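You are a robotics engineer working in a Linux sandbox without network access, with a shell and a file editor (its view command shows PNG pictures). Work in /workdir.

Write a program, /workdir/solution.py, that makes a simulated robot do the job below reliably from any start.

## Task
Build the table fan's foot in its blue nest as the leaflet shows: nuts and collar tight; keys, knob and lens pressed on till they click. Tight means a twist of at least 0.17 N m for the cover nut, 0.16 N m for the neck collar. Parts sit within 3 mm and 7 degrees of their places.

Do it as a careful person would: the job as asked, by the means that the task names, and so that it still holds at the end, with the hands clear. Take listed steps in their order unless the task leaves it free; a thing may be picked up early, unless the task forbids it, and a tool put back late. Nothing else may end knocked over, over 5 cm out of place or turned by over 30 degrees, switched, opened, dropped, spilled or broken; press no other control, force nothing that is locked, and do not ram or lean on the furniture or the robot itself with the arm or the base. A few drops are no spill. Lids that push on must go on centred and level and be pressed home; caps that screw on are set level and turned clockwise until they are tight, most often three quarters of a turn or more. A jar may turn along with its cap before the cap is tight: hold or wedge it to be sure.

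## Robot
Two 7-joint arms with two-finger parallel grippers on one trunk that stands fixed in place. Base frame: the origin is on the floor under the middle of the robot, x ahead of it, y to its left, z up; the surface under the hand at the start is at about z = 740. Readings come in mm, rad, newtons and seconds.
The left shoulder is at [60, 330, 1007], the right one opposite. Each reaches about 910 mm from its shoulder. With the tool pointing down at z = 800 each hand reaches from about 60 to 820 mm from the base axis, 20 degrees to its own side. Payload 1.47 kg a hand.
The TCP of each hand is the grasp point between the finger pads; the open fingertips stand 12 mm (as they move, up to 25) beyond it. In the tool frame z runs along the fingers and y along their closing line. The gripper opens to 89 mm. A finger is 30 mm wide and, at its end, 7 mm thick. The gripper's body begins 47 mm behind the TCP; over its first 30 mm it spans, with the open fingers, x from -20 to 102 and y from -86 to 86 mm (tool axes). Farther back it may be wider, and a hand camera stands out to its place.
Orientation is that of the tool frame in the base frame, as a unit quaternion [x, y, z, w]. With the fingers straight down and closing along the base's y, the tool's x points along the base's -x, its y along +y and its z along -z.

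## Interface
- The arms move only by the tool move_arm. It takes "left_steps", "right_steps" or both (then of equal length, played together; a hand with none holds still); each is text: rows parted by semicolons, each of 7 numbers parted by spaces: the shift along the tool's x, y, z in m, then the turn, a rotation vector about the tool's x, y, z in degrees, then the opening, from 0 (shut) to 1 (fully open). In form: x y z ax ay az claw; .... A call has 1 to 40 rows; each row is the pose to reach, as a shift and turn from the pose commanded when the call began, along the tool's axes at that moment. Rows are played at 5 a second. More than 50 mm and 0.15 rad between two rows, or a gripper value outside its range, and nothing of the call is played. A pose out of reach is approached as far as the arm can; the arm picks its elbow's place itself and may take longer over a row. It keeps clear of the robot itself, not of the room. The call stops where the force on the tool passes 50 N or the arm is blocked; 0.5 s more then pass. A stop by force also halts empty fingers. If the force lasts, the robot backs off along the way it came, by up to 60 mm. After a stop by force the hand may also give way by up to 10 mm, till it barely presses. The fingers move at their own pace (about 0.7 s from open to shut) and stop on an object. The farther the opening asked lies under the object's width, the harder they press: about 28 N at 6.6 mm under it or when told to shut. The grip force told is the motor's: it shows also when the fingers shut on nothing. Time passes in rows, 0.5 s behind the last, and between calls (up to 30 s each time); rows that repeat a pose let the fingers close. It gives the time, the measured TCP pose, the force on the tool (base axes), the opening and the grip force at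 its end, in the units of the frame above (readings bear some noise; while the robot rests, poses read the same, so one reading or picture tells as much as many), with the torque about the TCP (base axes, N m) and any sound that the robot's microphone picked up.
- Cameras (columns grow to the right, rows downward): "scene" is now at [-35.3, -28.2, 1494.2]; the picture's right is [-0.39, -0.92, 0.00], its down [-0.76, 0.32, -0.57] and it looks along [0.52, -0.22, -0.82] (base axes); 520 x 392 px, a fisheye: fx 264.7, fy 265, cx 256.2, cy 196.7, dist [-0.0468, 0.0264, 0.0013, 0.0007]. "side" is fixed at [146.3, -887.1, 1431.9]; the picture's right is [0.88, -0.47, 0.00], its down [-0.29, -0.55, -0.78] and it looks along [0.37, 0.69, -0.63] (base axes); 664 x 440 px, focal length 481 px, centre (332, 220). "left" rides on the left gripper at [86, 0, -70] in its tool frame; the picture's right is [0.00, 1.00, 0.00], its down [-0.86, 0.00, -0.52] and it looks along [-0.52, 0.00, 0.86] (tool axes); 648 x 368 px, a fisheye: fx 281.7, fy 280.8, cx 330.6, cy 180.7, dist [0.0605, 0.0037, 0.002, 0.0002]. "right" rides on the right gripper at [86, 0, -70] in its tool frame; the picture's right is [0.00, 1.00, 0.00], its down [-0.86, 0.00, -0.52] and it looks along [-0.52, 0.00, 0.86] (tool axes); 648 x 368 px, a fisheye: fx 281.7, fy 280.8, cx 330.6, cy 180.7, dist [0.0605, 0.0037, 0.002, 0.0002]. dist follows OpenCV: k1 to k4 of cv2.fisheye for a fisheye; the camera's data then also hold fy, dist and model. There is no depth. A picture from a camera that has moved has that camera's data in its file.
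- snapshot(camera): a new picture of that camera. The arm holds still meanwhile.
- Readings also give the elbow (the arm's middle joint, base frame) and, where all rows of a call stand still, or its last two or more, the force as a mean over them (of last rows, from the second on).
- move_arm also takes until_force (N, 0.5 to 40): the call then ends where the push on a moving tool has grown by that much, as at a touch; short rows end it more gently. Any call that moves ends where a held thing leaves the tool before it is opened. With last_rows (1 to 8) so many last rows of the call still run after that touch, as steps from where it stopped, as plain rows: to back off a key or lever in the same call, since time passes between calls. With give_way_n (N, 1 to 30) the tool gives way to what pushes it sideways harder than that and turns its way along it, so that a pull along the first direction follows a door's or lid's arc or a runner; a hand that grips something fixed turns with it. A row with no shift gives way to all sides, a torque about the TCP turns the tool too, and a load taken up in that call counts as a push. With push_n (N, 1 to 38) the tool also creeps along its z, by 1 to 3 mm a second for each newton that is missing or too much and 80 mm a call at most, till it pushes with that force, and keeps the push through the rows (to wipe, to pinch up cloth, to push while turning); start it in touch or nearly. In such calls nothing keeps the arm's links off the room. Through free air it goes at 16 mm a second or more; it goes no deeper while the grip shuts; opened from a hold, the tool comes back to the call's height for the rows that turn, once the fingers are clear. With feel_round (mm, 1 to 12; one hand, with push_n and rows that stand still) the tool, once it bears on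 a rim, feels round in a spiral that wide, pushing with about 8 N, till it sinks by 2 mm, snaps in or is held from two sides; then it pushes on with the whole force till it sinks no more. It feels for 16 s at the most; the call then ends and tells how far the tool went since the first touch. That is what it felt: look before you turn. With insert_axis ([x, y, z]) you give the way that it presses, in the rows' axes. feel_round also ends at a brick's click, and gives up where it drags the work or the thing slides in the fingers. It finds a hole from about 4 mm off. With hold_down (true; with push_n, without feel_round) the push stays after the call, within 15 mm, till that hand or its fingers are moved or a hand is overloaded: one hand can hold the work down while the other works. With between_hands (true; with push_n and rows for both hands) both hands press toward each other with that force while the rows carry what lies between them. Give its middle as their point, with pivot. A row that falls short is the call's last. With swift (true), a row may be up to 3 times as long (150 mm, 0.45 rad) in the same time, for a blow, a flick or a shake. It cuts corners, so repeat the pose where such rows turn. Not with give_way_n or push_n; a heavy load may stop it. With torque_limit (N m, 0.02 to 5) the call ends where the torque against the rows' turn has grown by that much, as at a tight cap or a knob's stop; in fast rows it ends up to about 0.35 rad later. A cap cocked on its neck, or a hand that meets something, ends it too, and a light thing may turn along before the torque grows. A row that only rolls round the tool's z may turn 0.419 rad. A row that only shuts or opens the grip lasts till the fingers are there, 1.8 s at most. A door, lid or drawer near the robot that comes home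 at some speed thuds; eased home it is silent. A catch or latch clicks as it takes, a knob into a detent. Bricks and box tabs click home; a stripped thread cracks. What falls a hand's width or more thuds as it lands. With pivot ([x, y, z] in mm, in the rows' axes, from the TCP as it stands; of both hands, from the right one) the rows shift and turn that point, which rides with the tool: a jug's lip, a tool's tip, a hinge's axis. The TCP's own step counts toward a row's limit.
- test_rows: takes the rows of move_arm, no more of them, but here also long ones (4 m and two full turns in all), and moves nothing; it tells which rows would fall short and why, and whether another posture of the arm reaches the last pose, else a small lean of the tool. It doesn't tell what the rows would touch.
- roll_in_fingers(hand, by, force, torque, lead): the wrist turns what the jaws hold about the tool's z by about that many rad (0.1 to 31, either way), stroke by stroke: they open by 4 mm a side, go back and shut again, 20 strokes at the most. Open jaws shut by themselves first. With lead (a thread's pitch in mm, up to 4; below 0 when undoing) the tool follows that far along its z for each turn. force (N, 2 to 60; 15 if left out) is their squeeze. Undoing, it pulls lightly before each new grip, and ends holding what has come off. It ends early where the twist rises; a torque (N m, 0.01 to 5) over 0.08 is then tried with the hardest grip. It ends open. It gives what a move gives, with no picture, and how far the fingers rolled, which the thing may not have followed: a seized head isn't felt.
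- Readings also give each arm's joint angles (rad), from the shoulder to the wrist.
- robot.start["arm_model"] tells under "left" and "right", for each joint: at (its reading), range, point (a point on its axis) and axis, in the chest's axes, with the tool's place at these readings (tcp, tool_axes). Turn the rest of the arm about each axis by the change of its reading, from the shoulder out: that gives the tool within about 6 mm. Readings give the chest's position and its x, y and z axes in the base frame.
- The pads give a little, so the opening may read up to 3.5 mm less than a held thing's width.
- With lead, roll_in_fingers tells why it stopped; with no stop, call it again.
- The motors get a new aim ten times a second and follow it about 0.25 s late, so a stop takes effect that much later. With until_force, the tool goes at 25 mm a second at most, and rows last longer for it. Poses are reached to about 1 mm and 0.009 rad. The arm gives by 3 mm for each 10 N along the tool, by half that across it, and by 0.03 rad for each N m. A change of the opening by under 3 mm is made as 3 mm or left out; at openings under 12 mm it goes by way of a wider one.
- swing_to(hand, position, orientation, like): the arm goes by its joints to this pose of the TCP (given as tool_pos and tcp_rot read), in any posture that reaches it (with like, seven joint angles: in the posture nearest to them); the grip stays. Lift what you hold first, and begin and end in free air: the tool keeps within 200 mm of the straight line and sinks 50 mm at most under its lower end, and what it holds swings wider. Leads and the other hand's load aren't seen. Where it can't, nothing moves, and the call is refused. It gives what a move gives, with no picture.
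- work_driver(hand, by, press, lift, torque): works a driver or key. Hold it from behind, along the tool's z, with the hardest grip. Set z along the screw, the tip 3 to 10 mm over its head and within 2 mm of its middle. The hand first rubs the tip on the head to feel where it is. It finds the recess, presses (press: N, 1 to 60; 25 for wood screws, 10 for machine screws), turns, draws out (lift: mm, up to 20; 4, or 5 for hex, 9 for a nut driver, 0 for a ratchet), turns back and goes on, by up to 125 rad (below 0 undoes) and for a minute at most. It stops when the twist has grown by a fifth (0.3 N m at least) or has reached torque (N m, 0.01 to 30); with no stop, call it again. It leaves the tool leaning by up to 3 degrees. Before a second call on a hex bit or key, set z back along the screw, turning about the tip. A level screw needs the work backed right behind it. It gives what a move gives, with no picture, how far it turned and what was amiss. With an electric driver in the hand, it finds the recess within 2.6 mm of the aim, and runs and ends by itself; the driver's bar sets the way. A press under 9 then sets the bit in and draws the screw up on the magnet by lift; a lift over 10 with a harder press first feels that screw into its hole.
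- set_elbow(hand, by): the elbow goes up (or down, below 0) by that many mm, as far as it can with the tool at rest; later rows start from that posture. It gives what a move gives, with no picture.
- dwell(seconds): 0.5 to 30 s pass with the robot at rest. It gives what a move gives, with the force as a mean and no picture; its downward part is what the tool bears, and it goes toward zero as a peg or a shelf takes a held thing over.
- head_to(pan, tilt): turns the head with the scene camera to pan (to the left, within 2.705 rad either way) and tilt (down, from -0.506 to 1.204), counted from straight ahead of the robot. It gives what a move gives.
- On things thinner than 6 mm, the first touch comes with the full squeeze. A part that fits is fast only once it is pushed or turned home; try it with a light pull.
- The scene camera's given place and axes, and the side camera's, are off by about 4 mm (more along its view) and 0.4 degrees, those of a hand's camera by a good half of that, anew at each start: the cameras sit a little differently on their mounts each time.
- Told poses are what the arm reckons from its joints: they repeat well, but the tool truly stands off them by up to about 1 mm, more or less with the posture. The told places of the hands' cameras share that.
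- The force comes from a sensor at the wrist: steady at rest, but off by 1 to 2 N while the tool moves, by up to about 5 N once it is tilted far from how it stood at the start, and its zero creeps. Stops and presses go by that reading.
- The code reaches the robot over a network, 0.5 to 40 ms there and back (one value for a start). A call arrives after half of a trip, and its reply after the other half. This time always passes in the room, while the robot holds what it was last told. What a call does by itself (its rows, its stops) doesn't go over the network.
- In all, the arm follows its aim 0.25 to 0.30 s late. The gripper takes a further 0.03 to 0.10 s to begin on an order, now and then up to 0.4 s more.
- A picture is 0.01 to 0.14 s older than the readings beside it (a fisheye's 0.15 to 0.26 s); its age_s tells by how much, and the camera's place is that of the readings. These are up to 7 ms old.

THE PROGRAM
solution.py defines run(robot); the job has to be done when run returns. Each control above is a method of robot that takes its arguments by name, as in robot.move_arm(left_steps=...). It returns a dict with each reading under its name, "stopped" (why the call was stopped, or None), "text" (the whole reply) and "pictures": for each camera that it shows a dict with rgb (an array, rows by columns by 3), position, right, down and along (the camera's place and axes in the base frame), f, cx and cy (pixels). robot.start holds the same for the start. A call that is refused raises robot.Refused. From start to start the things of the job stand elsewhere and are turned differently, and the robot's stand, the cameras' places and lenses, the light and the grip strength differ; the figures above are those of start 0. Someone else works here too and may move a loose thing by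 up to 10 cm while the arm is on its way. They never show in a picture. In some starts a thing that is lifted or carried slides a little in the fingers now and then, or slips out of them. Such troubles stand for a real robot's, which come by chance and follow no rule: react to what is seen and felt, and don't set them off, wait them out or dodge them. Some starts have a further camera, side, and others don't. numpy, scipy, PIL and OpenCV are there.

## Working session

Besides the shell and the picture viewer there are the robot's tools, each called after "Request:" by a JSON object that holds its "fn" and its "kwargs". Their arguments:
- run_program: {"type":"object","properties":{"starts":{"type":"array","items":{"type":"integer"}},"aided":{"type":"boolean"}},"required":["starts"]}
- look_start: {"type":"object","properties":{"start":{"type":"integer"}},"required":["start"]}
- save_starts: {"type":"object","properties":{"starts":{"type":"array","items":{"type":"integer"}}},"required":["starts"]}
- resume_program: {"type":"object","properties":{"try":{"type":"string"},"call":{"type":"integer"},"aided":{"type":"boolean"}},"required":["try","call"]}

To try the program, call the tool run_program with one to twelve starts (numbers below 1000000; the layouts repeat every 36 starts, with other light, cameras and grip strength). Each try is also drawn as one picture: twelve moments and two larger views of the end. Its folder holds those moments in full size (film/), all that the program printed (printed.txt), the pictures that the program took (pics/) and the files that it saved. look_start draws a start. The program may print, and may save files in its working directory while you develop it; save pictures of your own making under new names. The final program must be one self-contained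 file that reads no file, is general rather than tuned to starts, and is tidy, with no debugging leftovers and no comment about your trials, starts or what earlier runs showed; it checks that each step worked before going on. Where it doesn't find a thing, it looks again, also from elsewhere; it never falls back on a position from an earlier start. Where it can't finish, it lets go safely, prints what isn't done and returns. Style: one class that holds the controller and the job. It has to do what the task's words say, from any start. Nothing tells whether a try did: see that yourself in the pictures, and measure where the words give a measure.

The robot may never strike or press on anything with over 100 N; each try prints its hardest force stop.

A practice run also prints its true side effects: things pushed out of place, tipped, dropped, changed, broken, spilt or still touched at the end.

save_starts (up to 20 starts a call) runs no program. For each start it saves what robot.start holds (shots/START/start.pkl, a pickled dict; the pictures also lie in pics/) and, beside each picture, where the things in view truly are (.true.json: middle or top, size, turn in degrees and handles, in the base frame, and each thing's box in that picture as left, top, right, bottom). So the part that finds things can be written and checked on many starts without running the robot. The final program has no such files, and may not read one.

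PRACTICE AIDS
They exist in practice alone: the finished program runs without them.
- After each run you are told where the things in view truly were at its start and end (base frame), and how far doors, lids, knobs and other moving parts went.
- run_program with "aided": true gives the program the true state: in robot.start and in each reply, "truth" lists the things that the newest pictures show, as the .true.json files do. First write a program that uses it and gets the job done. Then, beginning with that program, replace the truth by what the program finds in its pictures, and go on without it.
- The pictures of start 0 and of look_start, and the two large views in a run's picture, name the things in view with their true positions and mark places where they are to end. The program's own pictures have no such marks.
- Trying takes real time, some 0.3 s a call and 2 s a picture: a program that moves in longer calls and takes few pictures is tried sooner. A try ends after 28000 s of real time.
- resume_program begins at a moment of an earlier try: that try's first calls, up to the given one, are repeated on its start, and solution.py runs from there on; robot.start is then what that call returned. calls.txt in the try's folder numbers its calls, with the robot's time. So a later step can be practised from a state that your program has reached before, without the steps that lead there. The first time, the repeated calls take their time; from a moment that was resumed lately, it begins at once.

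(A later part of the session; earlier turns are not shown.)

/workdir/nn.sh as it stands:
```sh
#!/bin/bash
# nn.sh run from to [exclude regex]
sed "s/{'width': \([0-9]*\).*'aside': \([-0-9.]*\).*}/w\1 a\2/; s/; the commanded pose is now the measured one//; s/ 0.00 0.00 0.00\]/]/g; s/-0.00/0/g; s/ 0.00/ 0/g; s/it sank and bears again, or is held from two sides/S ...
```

Request:
{"fn": "run_program", "kwargs": {"starts": [12,13,15,16,17,18,19,20,21,23], "aided": true}}

```text
start 12: the program ran to its end; ended at 2175 s after 1003 calls; force stops 0; side effects: none; picture: runs/029_start12/film.png
truly, at the start (base frame, mm): iron weight middle [402.0, 342.0, 750.0], turned -114.0 degrees; iron weight middle [747.0, 361.0, 750.0], turned 11.0 degrees; run capacitor middle [525.0, 325.0, 756.0], turned 135.0 degrees; terminal block middle [408.0, 440.0, 749.0], turned 118.0 degrees; speed switch middle [755.0, 44.0, 764.0], turned -81.0 degrees; clockwork timer middle [728.0, 139.0, 766.0], turned 167.0 degrees; pilot lamp middle [435.0, 283.0, 763.0], turned 72.0 degrees; top cover middle [670.0, -238.0, 770.0], turned -90.0 degrees; trim ring middle [420.0, -331.0, 744.0], turned 93.0 degrees; neck tube middle [554.0, -242.0, 775.0], turned -16.0 degrees; cover nut middle [705.0, 279.0, 746.0], turned 54.0 degrees; cover nut middle [503.0, 479.0, 746.0], turned 151.0 degrees; piano key middle [649.0, -69.0, 747.0], turned 138.0 degrees; piano key middle [505.0, -119.0, 747.0], turned 34.0 degrees; piano key middle [389.0, 66.0, 747.0], turned -41.0 degrees; piano key middle [451.0, -145.0, 747.0], turned -124.0 degrees
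truly, at the end (base frame, mm): iron weight middle [571.0, 118.0, 766.0], turned -134.0 degrees; iron weight middle [571.0, -17.0, 766.0], turned -49.0 degrees; run capacitor middle [554.0, 52.0, 776.0], turned 62.0 degrees; terminal block middle [408.0, 440.0, 749.0], turned 118.0 degrees; speed switch middle [755.0, 44.0, 764.0], turned -81.0 degrees; clockwork timer middle [728.0, 139.0, 766.0], turned 167.0 degrees; pilot lamp middle [435.0, 283.0, 763.0], turned 72.0 degrees; top cover middle [670.0, -238.0, 770.0], turned -90.0 degrees; trim ring middle [420.0, -331.0, 744.0], turned 93.0 degrees; neck tube middle [554.0, -242.0, 775.0], turned -16.0 degrees; cover nut middle [705.0, 279.0, 746.0], turned 54.0 degrees; cover nut middle [503.0, 479.0, 746.0], turned 151.0 degrees; piano key middle [649.0, -69.0, 747.0], turned 138.0 degrees; piano key middle [505.0, -119.0, 747.0], turned 34.0 degrees; piano key middle [389.0, 66.0, 747.0], turned -41.0 degrees; piano key middle [451.0, -145.0, 747.0], turned -124.0 degrees
Trying again: the capacitor slipped out
hunt failed 0.39734221704886635 43.237235745153534 0.8506666
Trying again: no capacitor was found within reach
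hunt failed 0.6124098195454036 8.770130255451788 0.0
Trying again: no capacitor was found within reach
hunt failed 0.6401780817108935 11.41068490265361 0.0
Trying again: no capacitor was found within reach
hunt failed 0.19590613293317866 -31.25354564921903 0.999698
Trying again: no capacitor was found within reach
hunt failed 0.348980982116468 10.22151949439439 0.90762013
Trying again: no capacitor was found within reach
hunt failed 0.3567418073145899 3.465290368711118 0.99894845
Trying again: no capacitor was found within reach
hunt failed 0.7718747368972302 9.978116843814142 0.001145874
Trying again: no capacitor was found within reach
Trying again: the arm was stopped: out of reach
hunt failed 0.13972954486872943 -39.094077346540104 0.9997829
Trying again: no capacitor was found within reach
hunt failed 0.3433594681910213 -24.52732231606508 0.5498251
Trying again: no capacitor was found within reach
Trying again: the capacitor was not gripped well
hunt failed 0.527559484120048 36.596750883317306 0.0
Trying again: no capacitor was found within reach
hunt failed 0.3845130242263433 -7.986250386552586 0.23575503
Trying again: no capacitor was found within reach
hunt failed 0.14431345370609894 -24.149237157218188 0.9993347
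Trying again: no capacitor was found within reach
hunt failed 0.3038557428541566 -32.23817741585838 0.9998171
Trying again: no capacitor was found within reach
Trying again: the arm was stopped: out of reach
Trying again: no capacitor was found within reach
Trying again: the arm was stopped: out of reach
hunt failed 0.3042052175262187 0.6038090160001115 0.99526066
Trying again: no capacitor was found within reach
Trying again: the arm was stopped: out of reach
Trying again: the capacitor was not gripped well
hunt failed 0.2677609845585617 -37.24805967743748 0.8506315
Trying again: no capacitor was found within reach
hunt failed 0.32369529398816116 -14.525041191361472 0.9995793
Trying again: no capacitor was found within reach
Giving up: the capacitor could not be fitted
Not done: capacitor, terminal block, lamp, switch, timer, cover
built 2 real 2824 cpu 813

start 13: the program ran to its end; ended at 1636 s after 984 calls; force stops 0; side effects: none; picture: runs/029_start13/film.png
truly, at the start (base frame, mm): iron weight middle [771.0, 53.0, 750.0], turned -26.0 degrees; iron weight middle [732.0, -108.0, 750.0], turned -33.0 degrees; run capacitor middle [719.0, 283.0, 756.0], turned -156.0 degrees; terminal block middle [469.0, 89.0, 749.0], turned -110.0 degrees; speed switch middle [792.0, 256.0, 764.0], turned 104.0 degrees; clockwork timer middle [482.0, 306.0, 766.0], turned -170.0 degrees; pilot lamp middle [529.0, 95.0, 763.0], turned 169.0 degrees; top cover middle [713.0, -367.0, 770.0], turned -4.0 degrees; trim ring middle [511.0, -352.0, 744.0], turned 161.0 degrees; neck tube middle [528.0, -220.0, 775.0], turned 110.0 degrees; cover nut middle [555.0, 279.0, 746.0], turned -26.0 degrees; cover nut middle [561.0, 159.0, 746.0], turned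 48.0 degrees; piano key middle [707.0, -238.0, 747.0], turned 47.0 degrees; piano key middle [439.0, 28.0, 747.0], turned -23.0 degrees; piano key middle [549.0, -431.0, 747.0], turned 154.0 degrees; piano key middle [488.0, 194.0, 747.0], turned 54.0 degrees
truly, at the end (base frame, mm): iron weight middle [621.0, -118.0, 766.0], turned -107.0 degrees; iron weight middle [620.0, 17.0, 766.0], turned -148.0 degrees; run capacitor middle [622.0, -50.0, 772.0], turned 90.0 degrees; terminal block middle [578.0, 2.0, 765.0], turned -90.0 degrees; speed switch middle [792.0, 256.0, 764.0], turned 104.0 degrees; clockwork timer middle [482.0, 306.0, 766.0], turned -170.0 degrees; pilot lamp middle [540.0, -5.0, 769.0], turned 76.0 degrees; top cover middle [713.0, -367.0, 770.0], turned -4.0 degrees; trim ring middle [511.0, -352.0, 744.0], turned 161.0 degrees; neck tube middle [528.0, -220.0, 775.0], turned 110.0 degrees; cover nut middle [555.0, 279.0, 746.0], turned -26.0 degrees; cover nut middle [561.0, 159.0, 746.0], turned 48.0 degrees; piano key middle [707.0, -238.0, 747.0], turned 47.0 degrees; piano key middle [439.0, 28.0, 747.0], turned -23.0 degrees; piano key middle [549.0, -431.0, 747.0], turned 154.0 degrees; piano key middle [488.0, 194.0, 747.0], turned 54.0 degrees
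Trying again: the weight slipped out
Trying again: the weight is not between the fingers
Trying again: the weight slipped out
Trying again: the terminal block slipped out
Trying again: the lamp slipped out
hunt failed 0.7218201940499016 539.8829217604571 0.22123669
Trying again: no lamp was found within reach
hunt failed 0.7093939584379885 75.4727312719776 0.0
Trying again: no lamp was found within reach
Trying again: no lamp was found within reach
Trying again: the arm was stopped: out of reach
hunt failed 0.5988057822802249 98.52708978296899 0.0
Trying again: no lamp was found within reach
Trying again: no lamp was found within reach
Trying again: the arm was stopped: out of reach
hunt failed 0.6240597653657978 136.48176315216728 0.0
Trying again: no lamp was found within reach
Trying again: no lamp was found within reach
Trying again: the arm was stopped: out of reach
Trying again: no lamp was found within reach
Trying again: no lamp was found within reach
hunt failed 0.6074093945468283 86.4895565677343 0.0
Trying again: no lamp was found within reach
Trying again: no lamp was found within reach
Trying again: the arm was stopped: out of reach
hunt failed 0.49386287079265256 89.77043137461523 0.0
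Trying again: no lamp was found within reach
Trying again: no lamp was found within reach
Trying again: the arm was stopped: out of reach
hunt failed 0.6542746567761946 83.97980527022973 0.0
Trying again: no lamp was found within reach
Trying again: no lamp was found within reach
Trying again: the arm was stopped: out of reach
hunt failed 0.4539134258895408 64.84197775507349 0.0
Trying again: no lamp was found within reach
Trying again: no lamp was found within reach
Giving up: the lamp could not be fitted
Not done: lamp, switch, timer, cover
built 4 real 1918 cpu 293

start 15: the program ran to its end; ended at 1895 s after 1191 calls; force stops 0; side effects: none; picture: runs/029_start15/film.png
truly, at the start (base frame, mm): iron weight middle [443.0, -70.0, 750.0], turned -131.0 degrees; iron weight middle [723.0, 32.0, 750.0], turned 13.0 degrees; run capacitor middle [617.0, 228.0, 756.0], turned -64.0 degrees; terminal block middle [711.0, 216.0, 749.0], turned 30.0 degrees; speed switch middle [822.0, 326.0, 764.0], turned 172.0 degrees; clockwork timer middle [524.0, 167.0, 766.0], turned -55.0 degrees; pilot lamp middle [667.0, 190.0, 763.0], turned 123.0 degrees; top cover middle [730.0, -340.0, 770.0], turned -84.0 degrees; trim ring middle [545.0, -406.0, 744.0], turned 120.0 degrees; neck tube middle [740.0, -164.0, 775.0], turned 52.0 degrees; cover nut middle [795.0, 211.0, 746.0], turned -53.0 degrees; cover nut middle [585.0, 363.0, 746.0], turned 159.0 degrees; piano key middle [566.0, 238.0, 747.0], turned 58.0 degrees; piano key middle [475.0, -230.0, 747.0], turned -142.0 degrees; piano key middle [719.0, 95.0, 747.0], turned -110.0 degrees; piano key middle [769.0, -62.0, 747.0], turned -33.0 degrees
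truly, at the end (base frame, mm): iron weight middle [621.0, 19.0, 766.0], turned -99.0 degrees; iron weight middle [725.0, -129.0, 750.0], turned 16.0 degrees; run capacitor middle [617.0, 228.0, 756.0], turned -64.0 degrees; terminal block middle [711.0, 216.0, 749.0], turned 30.0 degrees; speed switch middle [822.0, 326.0, 764.0], turned 172.0 degrees; clockwork timer middle [524.0, 167.0, 766.0], turned -55.0 degrees; pilot lamp middle [667.0, 190.0, 763.0], turned 123.0 degrees; top cover middle [730.0, -340.0, 770.0], turned -84.0 degrees; trim ring middle [545.0, -406.0, 744.0], turned 120.0 degrees; neck tube middle [741.0, -164.0, 775.0], turned 53.0 degrees; cover nut middle [795.0, 211.0, 746.0], turned -53.0 degrees; cover nut middle [585.0, 363.0, 746.0], turned 159.0 degrees; piano key middle [566.0, 238.0, 747.0], turned 58.0 degrees; piano key middle [475.0, -230.0, 747.0], turned -142.0 degrees; piano key middle [719.0, 95.0, 747.0], turned -110.0 degrees; piano key middle [769.0, -62.0, 747.0], turned -33.0 degrees
Trying again: the weight slipped out
Trying again: the weight slipped out
Trying again: the fingers met something on the way to the weight
Trying again: the fingers met something on the way to the weight
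Trying again: the fingers met something on the way to the weight
Trying again: the fingers met something on the way to the weight
Trying again: the fingers met something on the way to the weight
Trying again: the fingers met something on the way to the weight
Trying again: the fingers met something on the way to the weight
Trying again: the fingers met something on the way to the weight
Trying again: the fingers met something on the way to the weight
Trying again: the fingers met something on the way to the weight
Trying again: the fingers met something on the way to the weight
Trying again: the fingers met something on the way to the weight
Trying again: the fingers met something on the way to the weight
Trying again: the fingers met something on the way to the weight
Trying again: the fingers met something on the way to the weight
Trying again: the fingers met something on the way to the weight
Trying again: the fingers met something on the way to the weight
Trying again: the fingers met something on the way to the weight
Trying again: the fingers met something on the way to the weight
Trying again: the fingers met something on the way to the weight
Trying again: the fingers met something on the way to the weight
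Trying again: the fingers met something on the way to the weight
Trying again: the fingers met something on the way to the weight
Giving up: the weight could not be fitted
Not done: weight, capacitor, terminal block, lamp, switch, timer, cover
built 1 real 2047 cpu 282

start 16: the program crashed; ended at 2216 s after 1052 calls; force stops 0; side effects: none; picture: runs/029_start16/film.png
truly, at the start (base frame, mm): iron weight middle [682.0, -196.0, 750.0], turned 123.0 degrees; iron weight middle [436.0, 230.0, 750.0], turned 8.0 degrees; run capacitor middle [667.0, -10.0, 756.0], turned -58.0 degrees; terminal block middle [517.0, 351.0, 749.0], turned 110.0 degrees; speed switch middle [433.0, 328.0, 764.0], turned -62.0 degrees; clockwork timer middle [526.0, 465.0, 766.0], turned 80.0 degrees; pilot lamp middle [682.0, 211.0, 763.0], turned 70.0 degrees; top cover middle [717.0, -351.0, 770.0], turned -11.0 degrees; trim ring middle [450.0, -285.0, 744.0], turned 76.0 degrees; neck tube middle [505.0, -389.0, 775.0], turned 140.0 degrees; cover nut middle [419.0, 89.0, 746.0], turned 21.0 degrees; cover nut middle [647.0, 254.0, 746.0], turned -67.0 degrees; piano key middle [484.0, 147.0, 747.0], turned -15.0 degrees; piano key middle [636.0, 142.0, 747.0], turned 59.0 degrees; piano key middle [406.0, -149.0, 747.0], turned 156.0 degrees; piano key middle [576.0, 116.0, 747.0], turned -141.0 degrees
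truly, at the end (base frame, mm): iron weight middle [571.0, 19.0, 766.0], turned 142.0 degrees; iron weight middle [575.0, 135.0, 761.0], turned -5.0 degrees; run capacitor middle [667.0, -10.0, 756.0], turned -58.0 degrees; terminal block middle [517.0, 351.0, 749.0], turned 110.0 degrees; speed switch middle [433.0, 328.0, 764.0], turned -62.0 degrees; clockwork timer middle [526.0, 465.0, 766.0], turned 80.0 degrees; pilot lamp middle [682.0, 211.0, 763.0], turned 70.0 degrees; top cover middle [717.0, -351.0, 770.0], turned -11.0 degrees; trim ring middle [450.0, -285.0, 744.0], turned 76.0 degrees; neck tube middle [505.0, -389.0, 775.0], turned 140.0 degrees; cover nut middle [419.0, 89.0, 746.0], turned 21.0 degrees; cover nut middle [647.0, 254.0, 746.0], turned -67.0 degrees; piano key middle [484.0, 147.0, 747.0], turned -15.0 degrees; piano key middle [636.0, 142.0, 747.0], turned 59.0 degrees; piano key middle [406.0, -149.0, 747.0], turned 156.0 degrees; piano key middle [576.0, 116.0, 747.0], turned -140.0 degrees
Trying again: the weight slipped out
Trying again: the weight is not where it was
Trying again: the weight is not where it was
Trying again: the weight is not where it was
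Trying again: the weight is not where it was
Trying again: the weight is not where it was
Trying again: the weight is not where it was
Trying again: the weight is not where it was
Trying again: the weight is not between the fingers
Trying again: the weight was not gripped well
Trying again: the weight was not gripped well
Trying again: the weight was not gripped well
hunt failed 0.37041069514432584 -9.802388980162597 0.7429492
hunt failed 0.39630465965975437 -13.742738930425837 0.9640263
Trying again: no weight was found within reach
Trying again: the weight was not gripped well
Trying again: the weight was not gripped well
hunt failed 0.29280846364929675 -22.83909339056528 0.74495846
Trying again: no weight was found within reach
hunt failed 0.37894764943607334 -17.584722477171432 0.8684992
Trying again: no weight was found within reach
hunt failed 0.3412507909797024 -9.914939885542614 0.9985816
Trying again: no weight was found within reach
hunt failed 0.315322688029581 9.806221257445845 0.94249153
Trying again: no weight was found within reach
hunt failed 0.349888817946446 -13.168301670866118 0.62178004
Trying again: no weight was found within reach
hunt failed 0.37314621709159446 -13.723993346838341 0.8046928
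Trying again: no weight was found within reach
hunt failed 0.3907944773709831 -2.1058046011942295 0.8582594
Trying again: no weight was found within reach
hunt failed 0.27791766305465476 -5.850799456141737 0.998703
Trying again: no weight was found within reach
hunt failed 0.33312260563944157 3.4365342492383153 0.9998271
Trying again: no weight was found within reach
hunt failed 0.3770535161998405 -14.825453821035808 0.97378266
Trying again: no weight was found within reach
hunt failed 0.3353729957793966 -25.134069299789495 0.9993953
Trying again: no weight was found within reach
Trying again: the arm was stopped: out of reach
built 1 real 2789 cpu 743
too long

start 17: the program ran to its end; ended at 2102 s after 1273 calls; force stops 0; side effects: none; picture: runs/029_start17/film.png
truly, at the start (base frame, mm): iron weight middle [637.0, 197.0, 750.0], turned -106.0 degrees; iron weight middle [743.0, 226.0, 750.0], turned 37.0 degrees; run capacitor middle [575.0, 357.0, 756.0], turned 175.0 degrees; terminal block middle [729.0, 335.0, 749.0], turned -93.0 degrees; speed switch middle [667.0, 480.0, 764.0], turned 67.0 degrees; clockwork timer middle [481.0, 452.0, 766.0], turned 90.0 degrees; pilot lamp middle [722.0, 154.0, 763.0], turned -164.0 degrees; top cover middle [670.0, -275.0, 770.0], turned -90.0 degrees; trim ring middle [461.0, -144.0, 744.0], turned 86.0 degrees; neck tube middle [584.0, -449.0, 775.0], turned 11.0 degrees; cover nut middle [555.0, 260.0, 746.0], turned -6.0 degrees; cover nut middle [494.0, 217.0, 746.0], turned -123.0 degrees; piano key middle [509.0, -292.0, 747.0], turned 52.0 degrees; piano key middle [489.0, 320.0, 747.0], turned -113.0 degrees; piano key middle [745.0, -85.0, 747.0], turned -162.0 degrees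; piano key middle [749.0, 29.0, 747.0], turned -135.0 degrees
truly, at the end (base frame, mm): iron weight middle [621.0, -67.0, 766.0], turned -136.0 degrees; iron weight middle [620.0, 68.0, 766.0], turned 30.0 degrees; run capacitor middle [623.0, 0.0, 772.0], turned -90.0 degrees; terminal block middle [578.0, 52.0, 765.0], turned -90.0 degrees; speed switch middle [667.0, 480.0, 764.0], turned 67.0 degrees; clockwork timer middle [481.0, 452.0, 766.0], turned 90.0 degrees; pilot lamp middle [583.0, 13.0, 762.0], turned 92.0 degrees; top cover middle [670.0, -275.0, 770.0], turned -90.0 degrees; trim ring middle [461.0, -144.0, 744.0], turned 86.0 degrees; neck tube middle [584.0, -449.0, 775.0], turned 11.0 degrees; cover nut middle [555.0, 260.0, 746.0], turned -6.0 degrees; cover nut middle [494.0, 217.0, 746.0], turned -123.0 degrees; piano key middle [509.0, -292.0, 747.0], turned 52.0 degrees; piano key middle [489.0, 320.0, 747.0], turned -113.0 degrees; piano key middle [745.0, -85.0, 747.0], turned -162.0 degrees; piano key middle [749.0, 29.0, 747.0], turned -135.0 degrees
Trying again: the capacitor slipped out
Trying again: the terminal block slipped out
Trying again: the lamp slipped out
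hunt failed 0.6149363916427119 379.91878561564874 0.20469573
Trying again: no lamp was found within reach
Trying again: no lamp was found within reach
Trying again: no lamp was found within reach
Trying again: no lamp was found within reach
Trying again: no lamp was found within reach
Trying again: the arm was stopped: out of reach
Trying again: no lamp was found within reach
Trying again: no lamp was found within reach
Trying again: no lamp was found within reach
Trying again: no lamp was found within reach
Trying again: no lamp was found within reach
Trying again: no lamp was found within reach
Trying again: no lamp was found within reach
Trying again: no lamp was found within reach
Trying again: no lamp was found within reach
Trying again: no lamp was found within reach
Trying again: no lamp was found within reach
Trying again: the arm was stopped: out of reach
Trying again: no lamp was found within reach
Trying again: no lamp was found within reach
Trying again: no lamp was found within reach
Trying again: no lamp was found within reach
Trying again: no lamp was found within reach
Giving up: the lamp could not be fitted
Not done: lamp, switch, timer, cover
built 4 real 2154 cpu 220

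start 18: the program crashed; ended at 2204 s after 1241 calls; force stops 0; side effects: none; picture: runs/029_start18/film.png
truly, at the start (base frame, mm): iron weight middle [558.0, 432.0, 750.0], turned 98.0 degrees; iron weight middle [782.0, -44.0, 750.0], turned 162.0 degrees; run capacitor middle [451.0, -44.0, 756.0], turned 89.0 degrees; terminal block middle [606.0, 136.0, 749.0], turned 131.0 degrees; speed switch middle [422.0, 291.0, 764.0], turned -85.0 degrees; clockwork timer middle [657.0, 419.0, 766.0], turned -22.0 degrees; pilot lamp middle [760.0, 190.0, 763.0], turned 117.0 degrees; top cover middle [733.0, -312.0, 770.0], turned 108.0 degrees; trim ring middle [517.0, -230.0, 744.0], turned -68.0 degrees; neck tube middle [459.0, -467.0, 775.0], turned 161.0 degrees; cover nut middle [473.0, 199.0, 746.0], turned 69.0 degrees; cover nut middle [447.0, 39.0, 746.0], turned 134.0 degrees; piano key middle [710.0, 231.0, 747.0], turned -179.0 degrees; piano key middle [494.0, 146.0, 747.0], turned -139.0 degrees; piano key middle [597.0, -231.0, 747.0], turned 55.0 degrees; piano key middle [448.0, -235.0, 747.0], turned -43.0 degrees
truly, at the end (base frame, mm): iron weight middle [620.0, 18.0, 766.0], turned 126.0 degrees; iron weight middle [620.0, -118.0, 766.0], turned -14.0 degrees; run capacitor middle [623.0, -50.0, 772.0], turned 91.0 degrees; terminal block middle [579.0, 2.0, 765.0], turned -89.0 degrees; speed switch middle [543.0, -16.0, 780.0], turned -90.0 degrees; clockwork timer middle [657.0, 419.0, 766.0], turned -22.0 degrees; pilot lamp middle [580.0, -58.0, 779.0], turned 88.0 degrees; top cover middle [733.0, -312.0, 770.0], turned 108.0 degrees; trim ring middle [517.0, -230.0, 744.0], turned -68.0 degrees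; neck tube middle [459.0, -467.0, 775.0], turned 161.0 degrees; cover nut middle [473.0, 199.0, 746.0], turned 69.0 degrees; cover nut middle [447.0, 39.0, 746.0], turned 134.0 degrees; piano key middle [710.0, 231.0, 747.0], turned -179.0 degrees; piano key middle [494.0, 146.0, 747.0], turned -139.0 degrees; piano key middle [597.0, -231.0, 747.0], turned 55.0 degrees; piano key middle [448.0, -235.0, 747.0], turned -43.0 degrees
Trying again: the weight slipped out
Trying again: the weight slipped out
Trying again: the weight has slid in the fingers
Trying again: the weight has slid in the fingers
Trying again: the terminal block slipped out
hunt failed 0.6230865253971196 24.62935066438371 0.0
Trying again: no red key was found within reach
hunt failed 0.7610653238748023 38.572100160475465 0.0
Trying again: no red key was found within reach
hunt failed 0.8107296646162759 22.72596887082537 0.0
Trying again: no red key was found within reach
hunt failed 0.9691192066896501 27.109087775776814 0.0
Trying again: no red key was found within reach
hunt failed 0.8805951262828482 19.376780682728167 0.0
Trying again: no red key was found within reach
hunt failed 0.8505387533415675 37.25010406076578 0.0
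Trying again: no red key was found within reach
hunt failed 0.6944306141026999 31.10063163024232 0.0
Trying again: no red key was found within reach
hunt failed 0.7076512353337472 31.042884691774976 0.0
Trying again: no red key was found within reach
hunt failed 0.7880894897138295 39.539115741160174 0.0
Trying again: no red key was found within reach
hunt failed 0.7398120014067902 39.288685156224325 0.0
Trying again: no red key was found within reach
hunt failed 0.8452939264323286 24.112929512372048 0.0
Trying again: no red key was found within reach
hunt failed 0.7834342018100692 34.34372278643714 0.0
Trying again: no red key was found within reach
hunt failed 0.7023158382580753 19.428319545871805 0.0
Trying again: no red key was found within reach
hunt failed 0.7867904165640882 29.012268989887257 0.0
Trying again: no red key was found within reach
hunt failed 0.8842494185545783 27.791962787493006 0.0
Trying again: no red key was found within reach
hunt failed 0.9199055990502734 29.60405274016723 0.0
Trying again: no red key was found within reach
hunt failed 0.7826364428686667 36.28299509324366 0.0
Trying again: no red key was found within reach
hunt failed 0.7168136139452226 29.3494975339745 0.0
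Trying again: no red key was found within reach
hunt failed 0.7544442612292666 35.462462027470046 0.0
Trying again: no red key was found within reach
built 6 real 2600 cpu 469
too long

start 19: the program ran to its end; ended at 1569 s after 891 calls; force stops 0; side effects: none; picture: runs/029_start19/film.png
truly, at the start (base frame, mm): iron weight middle [394.0, 315.0, 750.0], turned -64.0 degrees; iron weight middle [712.0, 216.0, 750.0], turned -106.0 degrees; run capacitor middle [657.0, -217.0, 756.0], turned 179.0 degrees; terminal block middle [387.0, 43.0, 749.0], turned 157.0 degrees; speed switch middle [601.0, 148.0, 764.0], turned -7.0 degrees; clockwork timer middle [446.0, 144.0, 766.0], turned 82.0 degrees; pilot lamp middle [602.0, 232.0, 763.0], turned -81.0 degrees; top cover middle [685.0, -431.0, 770.0], turned -138.0 degrees; trim ring middle [498.0, -488.0, 744.0], turned -121.0 degrees; neck tube middle [382.0, -417.0, 775.0], turned -125.0 degrees; cover nut middle [462.0, -194.0, 746.0], turned 117.0 degrees; cover nut middle [715.0, 343.0, 746.0], turned -162.0 degrees; piano key middle [366.0, -10.0, 747.0], turned 87.0 degrees; piano key middle [375.0, 174.0, 747.0], turned -60.0 degrees; piano key middle [353.0, -280.0, 747.0], turned 85.0 degrees; piano key middle [664.0, -21.0, 747.0], turned 110.0 degrees
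truly, at the end (base frame, mm): iron weight middle [571.0, 18.0, 766.0], turned -84.0 degrees; iron weight middle [686.0, -31.0, 760.0], turned 20.0 degrees; run capacitor middle [657.0, -217.0, 756.0], turned 179.0 degrees; terminal block middle [387.0, 43.0, 749.0], turned 157.0 degrees; speed switch middle [605.0, 206.0, 752.0], turned 10.0 degrees; clockwork timer middle [446.0, 144.0, 766.0], turned 82.0 degrees; pilot lamp middle [602.0, 232.0, 763.0], turned -81.0 degrees; top cover middle [685.0, -431.0, 770.0], turned -138.0 degrees; trim ring middle [498.0, -488.0, 744.0], turned -121.0 degrees; neck tube middle [382.0, -417.0, 775.0], turned -125.0 degrees; cover nut middle [462.0, -194.0, 746.0], turned 117.0 degrees; cover nut middle [715.0, 343.0, 746.0], turned -162.0 degrees; piano key middle [366.0, -10.0, 747.0], turned 87.0 degrees; piano key middle [375.0, 174.0, 747.0], turned -60.0 degrees; piano key middle [353.0, -280.0, 747.0], turned 85.0 degrees; piano key middle [664.0, -22.0, 747.0], turned 120.0 degrees
Trying again: the weight slipped out
Trying again: the weight was not gripped well
hunt failed 0.3255960498869302 -29.631720817963537 0.94412845
Trying again: the weight slipped out
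Trying again: the weight is not where it was
Trying again: the weight is not where it was
Trying again: the weight is not where it was
Trying again: the weight is not where it was
Trying again: the fingers met something on the way to the weight
Trying again: the weight is not where it was
Trying again: the fingers met something on the way to the weight
Trying again: the weight is not between the fingers
Trying again: the weight is not between the fingers
Trying again: the fingers met something on the way to the weight
Trying again: the weight is not between the fingers
Trying again: the weight is not between the fingers
Trying again: the fingers met something on the way to the weight
Trying again: the weight is not between the fingers
Trying again: the weight is not between the fingers
Trying again: the fingers met something on the way to the weight
Trying again: the weight is not between the fingers
Trying again: the weight is not between the fingers
Trying again: the weight is not between the fingers
Trying again: the weight is not between the fingers
Trying again: the fingers met something on the way to the weight
Giving up: the weight could not be fitted
Not done: weight, capacitor, terminal block, lamp, switch, timer, cover
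built 1 real 1650 cpu 261

start 20: the program crashed; ended at 2201 s after 1217 calls; force stops 0; side effects: none; picture: runs/029_start20/film.png
truly, at the start (base frame, mm): iron weight middle [799.0, 287.0, 750.0], turned 66.0 degrees; iron weight middle [679.0, 214.0, 750.0], turned -43.0 degrees; run capacitor middle [656.0, 99.0, 756.0], turned -3.0 degrees; terminal block middle [715.0, 151.0, 749.0], turned 19.0 degrees; speed switch middle [351.0, 147.0, 764.0], turned 89.0 degrees; clockwork timer middle [489.0, 223.0, 766.0], turned -118.0 degrees; pilot lamp middle [438.0, 309.0, 763.0], turned 49.0 degrees; top cover middle [684.0, -455.0, 770.0], turned -92.0 degrees; trim ring middle [669.0, -140.0, 744.0], turned -165.0 degrees; neck tube middle [496.0, -339.0, 775.0], turned -86.0 degrees; cover nut middle [530.0, 392.0, 746.0], turned 11.0 degrees; cover nut middle [664.0, 52.0, 746.0], turned 102.0 degrees; piano key middle [425.0, -273.0, 747.0], turned -60.0 degrees; piano key middle [384.0, -91.0, 747.0], turned 108.0 degrees; piano key middle [673.0, -59.0, 747.0], turned -71.0 degrees; piano key middle [692.0, 0.0, 747.0], turned 125.0 degrees
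truly, at the end (base frame, mm): iron weight middle [572.0, -118.0, 766.0], turned 27.0 degrees; iron weight middle [571.0, 17.0, 766.0], turned -53.0 degrees; run capacitor middle [573.0, -50.0, 772.0], turned -91.0 degrees; terminal block middle [529.0, 2.0, 765.0], turned -89.0 degrees; speed switch middle [351.0, 147.0, 764.0], turned 89.0 degrees; clockwork timer middle [489.0, 223.0, 766.0], turned -118.0 degrees; pilot lamp middle [539.0, -91.0, 762.0], turned 16.0 degrees; top cover middle [684.0, -455.0, 770.0], turned -92.0 degrees; trim ring middle [669.0, -140.0, 744.0], turned -165.0 degrees; neck tube middle [496.0, -339.0, 775.0], turned -86.0 degrees; cover nut middle [530.0, 392.0, 746.0], turned 11.0 degrees; cover nut middle [664.0, 52.0, 746.0], turned 102.0 degrees; piano key middle [425.0, -273.0, 747.0], turned -60.0 degrees; piano key middle [384.0, -91.0, 747.0], turned 108.0 degrees; piano key middle [675.0, -59.0, 747.0], turned -71.0 degrees; piano key middle [692.0, 0.0, 747.0], turned 125.0 degrees
Trying again: the weight slipped out
Trying again: the weight slipped out
Trying again: the capacitor slipped out
Trying again: the lamp slipped out
hunt failed 0.6644920749287284 435.8860158512176 0.19132851
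Trying again: no lamp was found within reach
hunt failed 0.6651581780982421 450.04587832428973 0.19083619
Trying again: no lamp was found within reach
hunt failed 0.6516234365773079 414.43060185722106 0.19467247
Trying again: no lamp was found within reach
hunt failed 0.5067275202680868 121.30710068749919 0.18021761
Trying again: no lamp was found within reach
hunt failed 0.40622309316770233 81.97326983851 0.22633591
Trying again: no lamp was found within reach
hunt failed 0.5980187099302446 122.02520528568037 0.0
Trying again: no lamp was found within reach
hunt failed 0.3768031747092265 39.722304919073665 0.08438431
Trying again: no lamp was found within reach
hunt failed 0.5559101758997623 90.18865704409589 0.0
Trying again: no lamp was found within reach
hunt failed 0.6518696665858645 412.9577038894627 0.19073592
Trying again: no lamp was found within reach
hunt failed 0.41543485791575124 96.18924113615431 0.24711202
Trying again: no lamp was found within reach
hunt failed 0.4103027685062739 88.64506970422272 0.21466497
Trying again: no lamp was found within reach
hunt failed 0.3775473106028879 42.147385222418464 0.14499438
Trying again: no lamp was found within reach
hunt failed 0.47793023727168793 122.81302778082046 0.0
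Trying again: no lamp was found within reach
hunt failed 0.7777112951087217 102.65071082609325 0.0006916118
Trying again: no lamp was found within reach
hunt failed 0.7211935432392218 80.17780533967192 0.0
Trying again: no lamp was found within reach
hunt failed 0.4329875142674388 117.51032020269349 0.17995827
Trying again: no lamp was found within reach
hunt failed 0.7841857460844127 171.93755544942744 0.2063215
Trying again: no lamp was found within reach
hunt failed 0.4213082333278555 41.92924119677903 0.13118765
Trying again: no lamp was found within reach
hunt failed 0.35518711260818997 7.5939328583902395 0.16421865
Trying again: no lamp was found within reach
hunt failed 0.35091346386891525 1.353753453732395 0.13838387
Trying again: no lamp was found within reach
built 4 real 2616 cpu 525
too long

start 21: the program crashed; ended at 2201 s after 1739 calls; force stops 0; side effects: fb capacitor is still touched; picture: runs/029_start21/film.png
truly, at the start (base frame, mm): iron weight middle [366.0, 119.0, 750.0], turned -72.0 degrees; iron weight middle [620.0, 115.0, 750.0], turned -40.0 degrees; run capacitor middle [666.0, 287.0, 756.0], turned 30.0 degrees; terminal block middle [477.0, 167.0, 749.0], turned -140.0 degrees; speed switch middle [624.0, -46.0, 764.0], turned -88.0 degrees; clockwork timer middle [586.0, 251.0, 766.0], turned 156.0 degrees; pilot lamp middle [369.0, 205.0, 763.0], turned -67.0 degrees; top cover middle [666.0, -358.0, 770.0], turned -136.0 degrees; trim ring middle [396.0, -326.0, 744.0], turned -147.0 degrees; neck tube middle [481.0, -297.0, 775.0], turned 33.0 degrees; cover nut middle [382.0, 388.0, 746.0], turned -159.0 degrees; cover nut middle [713.0, 134.0, 746.0], turned -92.0 degrees; piano key middle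 [326.0, 9.0, 747.0], turned 119.0 degrees; piano key middle [578.0, -188.0, 747.0], turned -86.0 degrees; piano key middle [465.0, -375.0, 747.0], turned -65.0 degrees; piano key middle [541.0, 138.0, 747.0], turned -170.0 degrees
truly, at the end (base frame, mm): iron weight middle [521.0, -118.0, 766.0], turned -76.0 degrees; iron weight middle [520.0, 18.0, 766.0], turned -27.0 degrees; run capacitor middle [516.0, -53.0, 777.0], turned 90.0 degrees; terminal block middle [477.0, 167.0, 749.0], turned -140.0 degrees; speed switch middle [625.0, -46.0, 764.0], turned -87.0 degrees; clockwork timer middle [586.0, 251.0, 766.0], turned 156.0 degrees; pilot lamp middle [369.0, 205.0, 763.0], turned -67.0 degrees; top cover middle [666.0, -358.0, 770.0], turned -136.0 degrees; trim ring middle [396.0, -326.0, 744.0], turned -147.0 degrees; neck tube middle [481.0, -297.0, 775.0], turned 33.0 degrees; cover nut middle [382.0, 388.0, 746.0], turned -159.0 degrees; cover nut middle [713.0, 134.0, 746.0], turned -92.0 degrees; piano key middle [326.0, 9.0, 747.0], turned 119.0 degrees; piano key middle [578.0, -188.0, 747.0], turned -86.0 degrees; piano key middle [465.0, -375.0, 747.0], turned -65.0 degrees; piano key middle [541.0, 138.0, 747.0], turned -170.0 degrees
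Trying again: the weight slipped out
Trying again: the weight slipped out
Trying again: the weight did not go in
Trying again: the weight did not go in
Trying again: the weight did not go in
Trying again: the weight did not go in
Trying again: the capacitor slipped out
Trying again: the capacitor did not go in
built 2 real 2886 cpu 48
too long

start 23: the program crashed; ended at 2202 s after 1250 calls; force stops 0; side effects: none; picture: runs/029_start23/film.png
truly, at the start (base frame, mm): iron weight middle [716.0, 220.0, 750.0], turned -8.0 degrees; iron weight middle [791.0, 298.0, 750.0], turned 12.0 degrees; run capacitor middle [567.0, 255.0, 756.0], turned -6.0 degrees; terminal block middle [512.0, 400.0, 749.0], turned 57.0 degrees; speed switch middle [733.0, 389.0, 764.0], turned 88.0 degrees; clockwork timer middle [605.0, 306.0, 766.0], turned -89.0 degrees; pilot lamp middle [579.0, 462.0, 763.0], turned 81.0 degrees; top cover middle [746.0, -189.0, 770.0], turned -90.0 degrees; trim ring middle [536.0, -88.0, 744.0], turned -104.0 degrees; neck tube middle [448.0, -176.0, 775.0], turned 23.0 degrees; cover nut middle [475.0, 464.0, 746.0], turned 141.0 degrees; cover nut middle [483.0, 544.0, 746.0], turned -105.0 degrees; piano key middle [419.0, 267.0, 747.0], turned 134.0 degrees; piano key middle [726.0, 28.0, 747.0], turned 145.0 degrees; piano key middle [481.0, 335.0, 747.0], turned 145.0 degrees; piano key middle [709.0, 305.0, 747.0], turned 60.0 degrees
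truly, at the end (base frame, mm): iron weight middle [621.0, 168.0, 766.0], turned -18.0 degrees; iron weight middle [621.0, 33.0, 766.0], turned -3.0 degrees; run capacitor middle [623.0, 100.0, 772.0], turned 90.0 degrees; terminal block middle [579.0, 152.0, 765.0], turned 90.0 degrees; speed switch middle [543.0, 134.0, 780.0], turned 90.0 degrees; clockwork timer middle [605.0, 306.0, 766.0], turned -89.0 degrees; pilot lamp middle [581.0, 92.0, 779.0], turned 88.0 degrees; top cover middle [746.0, -189.0, 770.0], turned -90.0 degrees; trim ring middle [536.0, -88.0, 744.0], turned -104.0 degrees; neck tube middle [448.0, -176.0, 775.0], turned 23.0 degrees; cover nut middle [475.0, 464.0, 746.0], turned 141.0 degrees; cover nut middle [483.0, 544.0, 746.0], turned -105.0 degrees; piano key middle [419.0, 267.0, 747.0], turned 134.0 degrees; piano key middle [726.0, 28.0, 747.0], turned 145.0 degrees; piano key middle [481.0, 335.0, 747.0], turned 145.0 degrees; piano key middle [709.0, 305.0, 747.0], turned 60.0 degrees
Trying again: the weight slipped out
Trying again: the lamp slipped out
Trying again: the lamp was not gripped well
Trying again: the lamp was not gripped well
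Trying again: the lamp was not gripped well
Trying again: the switch slipped out
Trying again: the fingers met something on the way to the switch
Trying again: the fingers met something on the way to the switch
Trying again: the fingers met something on the way to the switch
hunt failed 0.6345190051493748 43.1774472049537 0.0
Trying again: no red key was found within reach
hunt failed 0.5650090589868737 33.58264522416712 0.0
Trying again: no red key was found within reach
hunt failed 0.6077707709292702 20.510200220805118 0.0
Trying again: no red key was found within reach
hunt failed 0.7696030209411723 40.31186970024704 0.0
Trying again: no red key was found within reach
hunt failed 0.6065814687073509 37.762795180735566 0.0
Trying again: no red key was found within reach
hunt failed 0.9071108454500206 21.484209736150966 0.0
Trying again: no red key was found within reach
hunt failed 0.834837403594283 23.859919022845556 0.0
Trying again: no red key was found within reach
hunt failed 0.5880693212296831 19.467774293385315 0.0
Trying again: no red key was found within reach
hunt failed 0.8961969176829816 16.955482871953304 0.0
Trying again: no red key was found within reach
hunt failed 0.7833775409507554 25.003315571306654 0.0
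Trying again: no red key was found within reach
hunt failed 0.9219433728304751 25.012998760015183 0.0
Trying again: no red key was found within reach
hunt failed 0.8370147566134003 37.540431391499816 0.0
Trying again: no red key was found within reach
hunt failed 0.6918499467483123 27.087194035810985 0.0
Trying again: no red key was found within reach
built 6 real 2478 cpu 426
too long
```

```bash
cd /workdir; ./nn.sh 029_start21 0 900 'seen\|tried\|>>' 140 | head -70
```

```text
  33.7 #19 calibrated [484.9 -51.1 739.4 0 0 -90.3] 0.71 [1.00 -0.45 -2.52 0.36 -0.05 -0.10]
  77.5 #46 calibrated [484.8 -49.8 740.0 0 0 -90.1] 0.73 [-1.52 1.45 1.96 0.19 0.12 0.43]
  89.8 #58 weight left w46 a0 0 True [619.4 115.1 740.0] 11.00
 109.9 #64   astride [-0.33 -0.90 0] 0.71 [0.07 -0.07 0.41] 0.76
 111.7 #66   gripped 46.10 [-0.38 -0.30 0] 0.66 [-0.29 -0.30 0.34 0 0 0]
 115.7 #69 DROP weight 49.70 [-102.2 70.9 89.3]
 118.9 #71   lost at [555.4 55.3 830.1 0 0 -20.15]
 118.9 #71 TROUBLE the weight slipped out
 131.1 #78   examined -2 [584.5 123.9 740.0] [0.00 0 1.00] 0.74 0.79 0
 131.1 #79     truth off [0.51 0.10 -0.04]
 150.7 #87   examined -2 [584.3 124.2 740.0] [0.00 0 1.00] 0.79 0.81 0
 150.7 #88     truth off [0.66 -0.18 -0.04]
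 150.7 #88 weight left w46 a0 0 True [584.3 124.2 740.0] 11.00
 164.3 #94   astride [-0.66 -0.25 0] 0.67 [0.01 -0.01 0.60] 0.75
 169.8 #99   gripped 45.60 [-0.05 -0.21 0] 0.66 [-0.38 -0.21 0.23 -0.21 -0.15 0]
 176.2 #105   slide 0 45.60
 176.2 #105   nest [-0.14 -0.27 0.04 -0.05 -0.01 0.04] 0.61
 191.1 #111   lowered [-0.04 0.36 -0.60 0.32 -0.17 0.01] [-0.26 -0.12 -0.80]
 197.8 #118   nest [-0.14 0.12 0.23 0.01 -0.02 0.06] 0.68
 197.8 #118   inspected [-0.08 -0.63 -0.41] 0.49
 197.8 #118 weight left w46 a0 0 True [366.1 119.9 740.0] 11.00
 208.2 #124   astride [-0.40 -0.05 0] 0.69 [-0.06 0.01 0.27] 0.78
 209.9 #126   gripped 46.10 [-0.47 -0.26 0] 0.67 [-0.63 -0.26 -0.21 -0.05 -0.25 0]
 215.5 #129 DROP weight 0 [67.6 38.0 91.7]
 219.4 #131   lost at [520.3 -113.4 831.3 -0.14 -0.46 -40.0]
 219.4 #131 TROUBLE the weight slipped out
 236.3 #140   examined -2 [520.7 -118.7 755.4 0 0 -90.5] [0.00 0 1.00] 0.63 0 0
 236.3 #141     truth off [0.33 0.66 0.57]
 236.3 #141 weight left w46 a0 0 False [520.7 -118.7 755.4 0 0 -90.5] 4.00
 267.2 #149   astride [-1.83 0.80 0] 0.35 [-0.89 0.84 1.28] 0.34
 271.5 #153   gripped 45.20 [0.33 -0.13 0] 0.38 [0.20 -0.13 -0.30 0.10 0.05 0]
 281.6 #158   set down [484.4 -230.0 753.7 0 0 -50.6]
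 285.4 #161 weight left w46 a0 0 True [484.4 -230.0 740.0 0 0 -50.6] 11.00
 295.5 #167   astride [2.26 0.54 0] 0.17 [0.85 -0.52 3.01] 0.31
 300.8 #172   gripped 47.20 [0.04 0.69 0] 0.09 [0.25 0.69 -0.35 0.10 -0.21 0]
 307.1 #178   slide -0.25 47.20
 307.1 #178   nest [0.16 1.17 1.42 0.03 0.04 -0.01] 0.43
 314.7 #183   lowered [0.89 -0.82 -40.8 0.16 0.43 -0.09] [1.65 -1.91 -0.28]
 321.9 #188   pushed [0.64 -0.34 -30.3 -0.28 0.23 0.06] [0.75 0.41 -0.19]
 323.1 #189   lowered [0.64 -0.34 -30.3 -0.28 0.23 0.17] [0.42 0.03 -0.20]
 330.9 #195   pushed [0.35 -0.37 -30.1 -0.35 0.37 0.17] [2.92 0.81 -2.38]
 574.6 #413 TROUBLE the weight did not go in
 584.8 #419   set down [483.4 -231.1 743.2 0 -0.24 -50.7]
 588.7 #422 weight left w46 a0 0 True [483.4 -231.1 740.0 0 0 -50.7] 11.00
 598.4 #428   astride [1.84 0.76 0] 0.17 [0.92 -0.35 1.50] 0.27
 601.5 #431   gripped 47.20 [-0.23 0.72 0] 0.09 [-0.10 0.72 0.53]
 609.4 #437   slide -0.25 47.20
 609.4 #437   nest [0.60 1.60 1.36 0 0.07 -0.01] 0.43
 617.4 #442   lowered [0.65 -1.14 -36.0 -0.19 -0.18 0.16] [0.58 -0.23 0.20]
 625.7 #448   pushed [-0.08 -0.14 -29.52 -0.25 -0.03 0.41] [-0.12 0.49 -0.50]
 626.9 #449   lowered [-0.02 -0.06 -29.52 -0.25 -0.03 0.31] [-0.10 0.21 -0.30]
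 634.7 #455   pushed [-0.14 -0.21 -29.42 -0.18 0.19 0.31] [3.48 0.72 -1.99]
 878.3 #674 TROUBLE the weight did not go in
 889.7 #680   set down [483.4 -231.5 741.3 -0.36 -0.24 -50.3]
 894.4 #683 weight left w46 a0 0 True [483.4 -231.5 740.0 0 0 -50.3] 11.00
```

```bash
cd /workdir; for s in 12 13 15 16 17 18 19 20 21 23; do echo "== $s"; ./nn.sh 029_start$s 0 9999 '>>' 130 | awk '/DROP/{n=0; printf "%s %s %s %s %s|", $1,$4,$(NF-2),$(NF-1),$NF} /examined|truth off|within reach/{ if(n<2){ $1="";$2=""; printf "%s", $0; n++; if(/within reach/) n=2; if(n==2) print ""} }' ; done | sed 's/  */ /g'
```

```text
== 12
209.6 capacitor [0.34 38.4 89.9]| TROUBLE no capacitor was found within reach
== 13
119.6 weight [-17.12 81.5 91.5]| examined -2 [725.5 -32.8 739.4] [0.00 0 1.00] 0.74 0.77 0 examined -2 [725.8 -32.7 739.4] [0.00 0 1.00] 0.71 0.75 0
341.3 weight [73.0 81.7 90.7]| examined -2 [737.8 -139.8 739.4] [0.00 0 1.00] 0.72 0.76 0 truth off [1.21 0.81 0.56]
483.0 terminal [-65.0 -20.98 90.3]| examined 0 [565.3 15.11 764.0 0 0 -18.00] [-0.01 0.01 1.00] 0.73 0.73 241.82 truth off [-0.27 -0.11 -0.17]
620.2 lamp [-43.7 -22.38 89.8]| TROUBLE no lamp was found within reach
== 15
121.2 weight [-67.5 37.3 90.4]| examined -2 [621.9 18.44 756.1 0 0 -90.0] [0.00 0 1.00] 0.74 0 0 truth off [0.08 0.56 -0.06]
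== 16
113.8 weight [-67.9 37.0 89.6]| examined -2 [571.1 16.67 756.3 0 0 -90.0] [0.00 0 1.00] 0.67 0 0 truth off [-0.07 0.33 -0.27]
== 17
202.0 capacitor [-0.87 37.8 89.5]| examined 0 [627.3 -0.97 755.7 0 0 0] [0.82 0.01 0.58] 0.87 0.53 71.55 truth off [0.22 0.94 -0.16]
555.7 lamp [-20.28 19.85 90.1]| TROUBLE no lamp was found within reach
== 18
119.4 weight [-124.3 29.50 91.4]| examined -2 [650.8 216.9 739.3] [0.00 0 1.00] 0.62 0.65 0 truth off [1.20 1.08 0.66]
251.9 weight [73.0 81.6 91.0]| examined -2 [740.9 -133.6 740.1] [0.00 0 1.00] 0.82 0.86 0 truth off [0.14 -0.35 -0.14]
467.5 terminal [-50.9 -7.91 90.0]| examined 0 [584.6 0.03 756.7 0 0 -70.0] [0.74 0.43 0.52] 0.84 0.61 122.56 truth off [0.44 -0.03 -0.93]
== 19
120.8 weight [-115.4 69.3 90.1]| examined 0 [595.2 189.9 745.0 0 0 -80.0] [0.13 -0.69 -0.72] 0.88 0.70 23.11 examined 0 [594.1 221.8 726.0 0 0 -80.0] [0.16 -0.89 -0.43] 0.37 0.46 17.34
405.6 weight [16.95 45.5 89.8]| examined 0 [574.6 -82.0 755.1 0 0 -2.00] [0.01 0.27 -0.96] 0.97 0.74 102.01 truth off [0.35 -0.03 1.07]
== 20
 examined -2 [736.6 290.3 739.4] [0.00 0 1.00] 0.79 0.82 0 truth off [0.41 -0.27 0.56]
240.7 weight [68.2 37.5 89.1]| examined -2 [570.7 -117.8 755.5 0 0 -90.0] [0.00 0 1.00] 0.60 0 0 truth off [1.33 -0.17 0.48]
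373.4 capacitor [-0.48 37.4 90.5]| examined 0 [575.1 -47.6 755.9 0 0 -88.0] [0.14 0.22 0.97] 0.87 0.58 187.96 truth off [0.52 -0.07 0.31]
675.7 lamp [1.81 -4.70 91.0]| TROUBLE no lamp was found within reach
== 21
115.7 weight [-102.2 70.9 89.3]| examined -2 [584.5 123.9 740.0] [0.00 0 1.00] 0.74 0.79 0 truth off [0.51 0.10 -0.04]
215.5 weight [67.6 38.0 91.7]| examined -2 [520.7 -118.7 755.4 0 0 -90.5] [0.00 0 1.00] 0.63 0 0 truth off [0.33 0.66 0.57]
1585.9 capacitor [-50.4 59.4 92.7]| examined -2 [588.9 -29.17 740.0 0 0 167.1] [-0.97 0.22 0] 0.36 0.40 0 truth off [-0.94 -0.50 2.96]
== 23
190.4 weight [10.31 64.9 90.4]| examined -2 [681.4 89.6 739.9] [0.00 0 1.00] 0.15 0.20 0 truth off [-1.40 -0.61 10.06]
412.9 lamp [-39.1 -3.22 89.3]| examined -1 [617.9 276.2 739.9 0 0 -174.3] [-0.99 -0.10 0] 0.50 0.67 0 truth off [0.04 0.46 0.13]
762.9 switch [-57.8 -24.00 89.8]| examined 0 [538.9 173.7 763.3 0 0 -70.0] [-0.94 -0.35 -0.01] 0.74 0.70 155.43 truth off [0.32 0.47 0.57]
```

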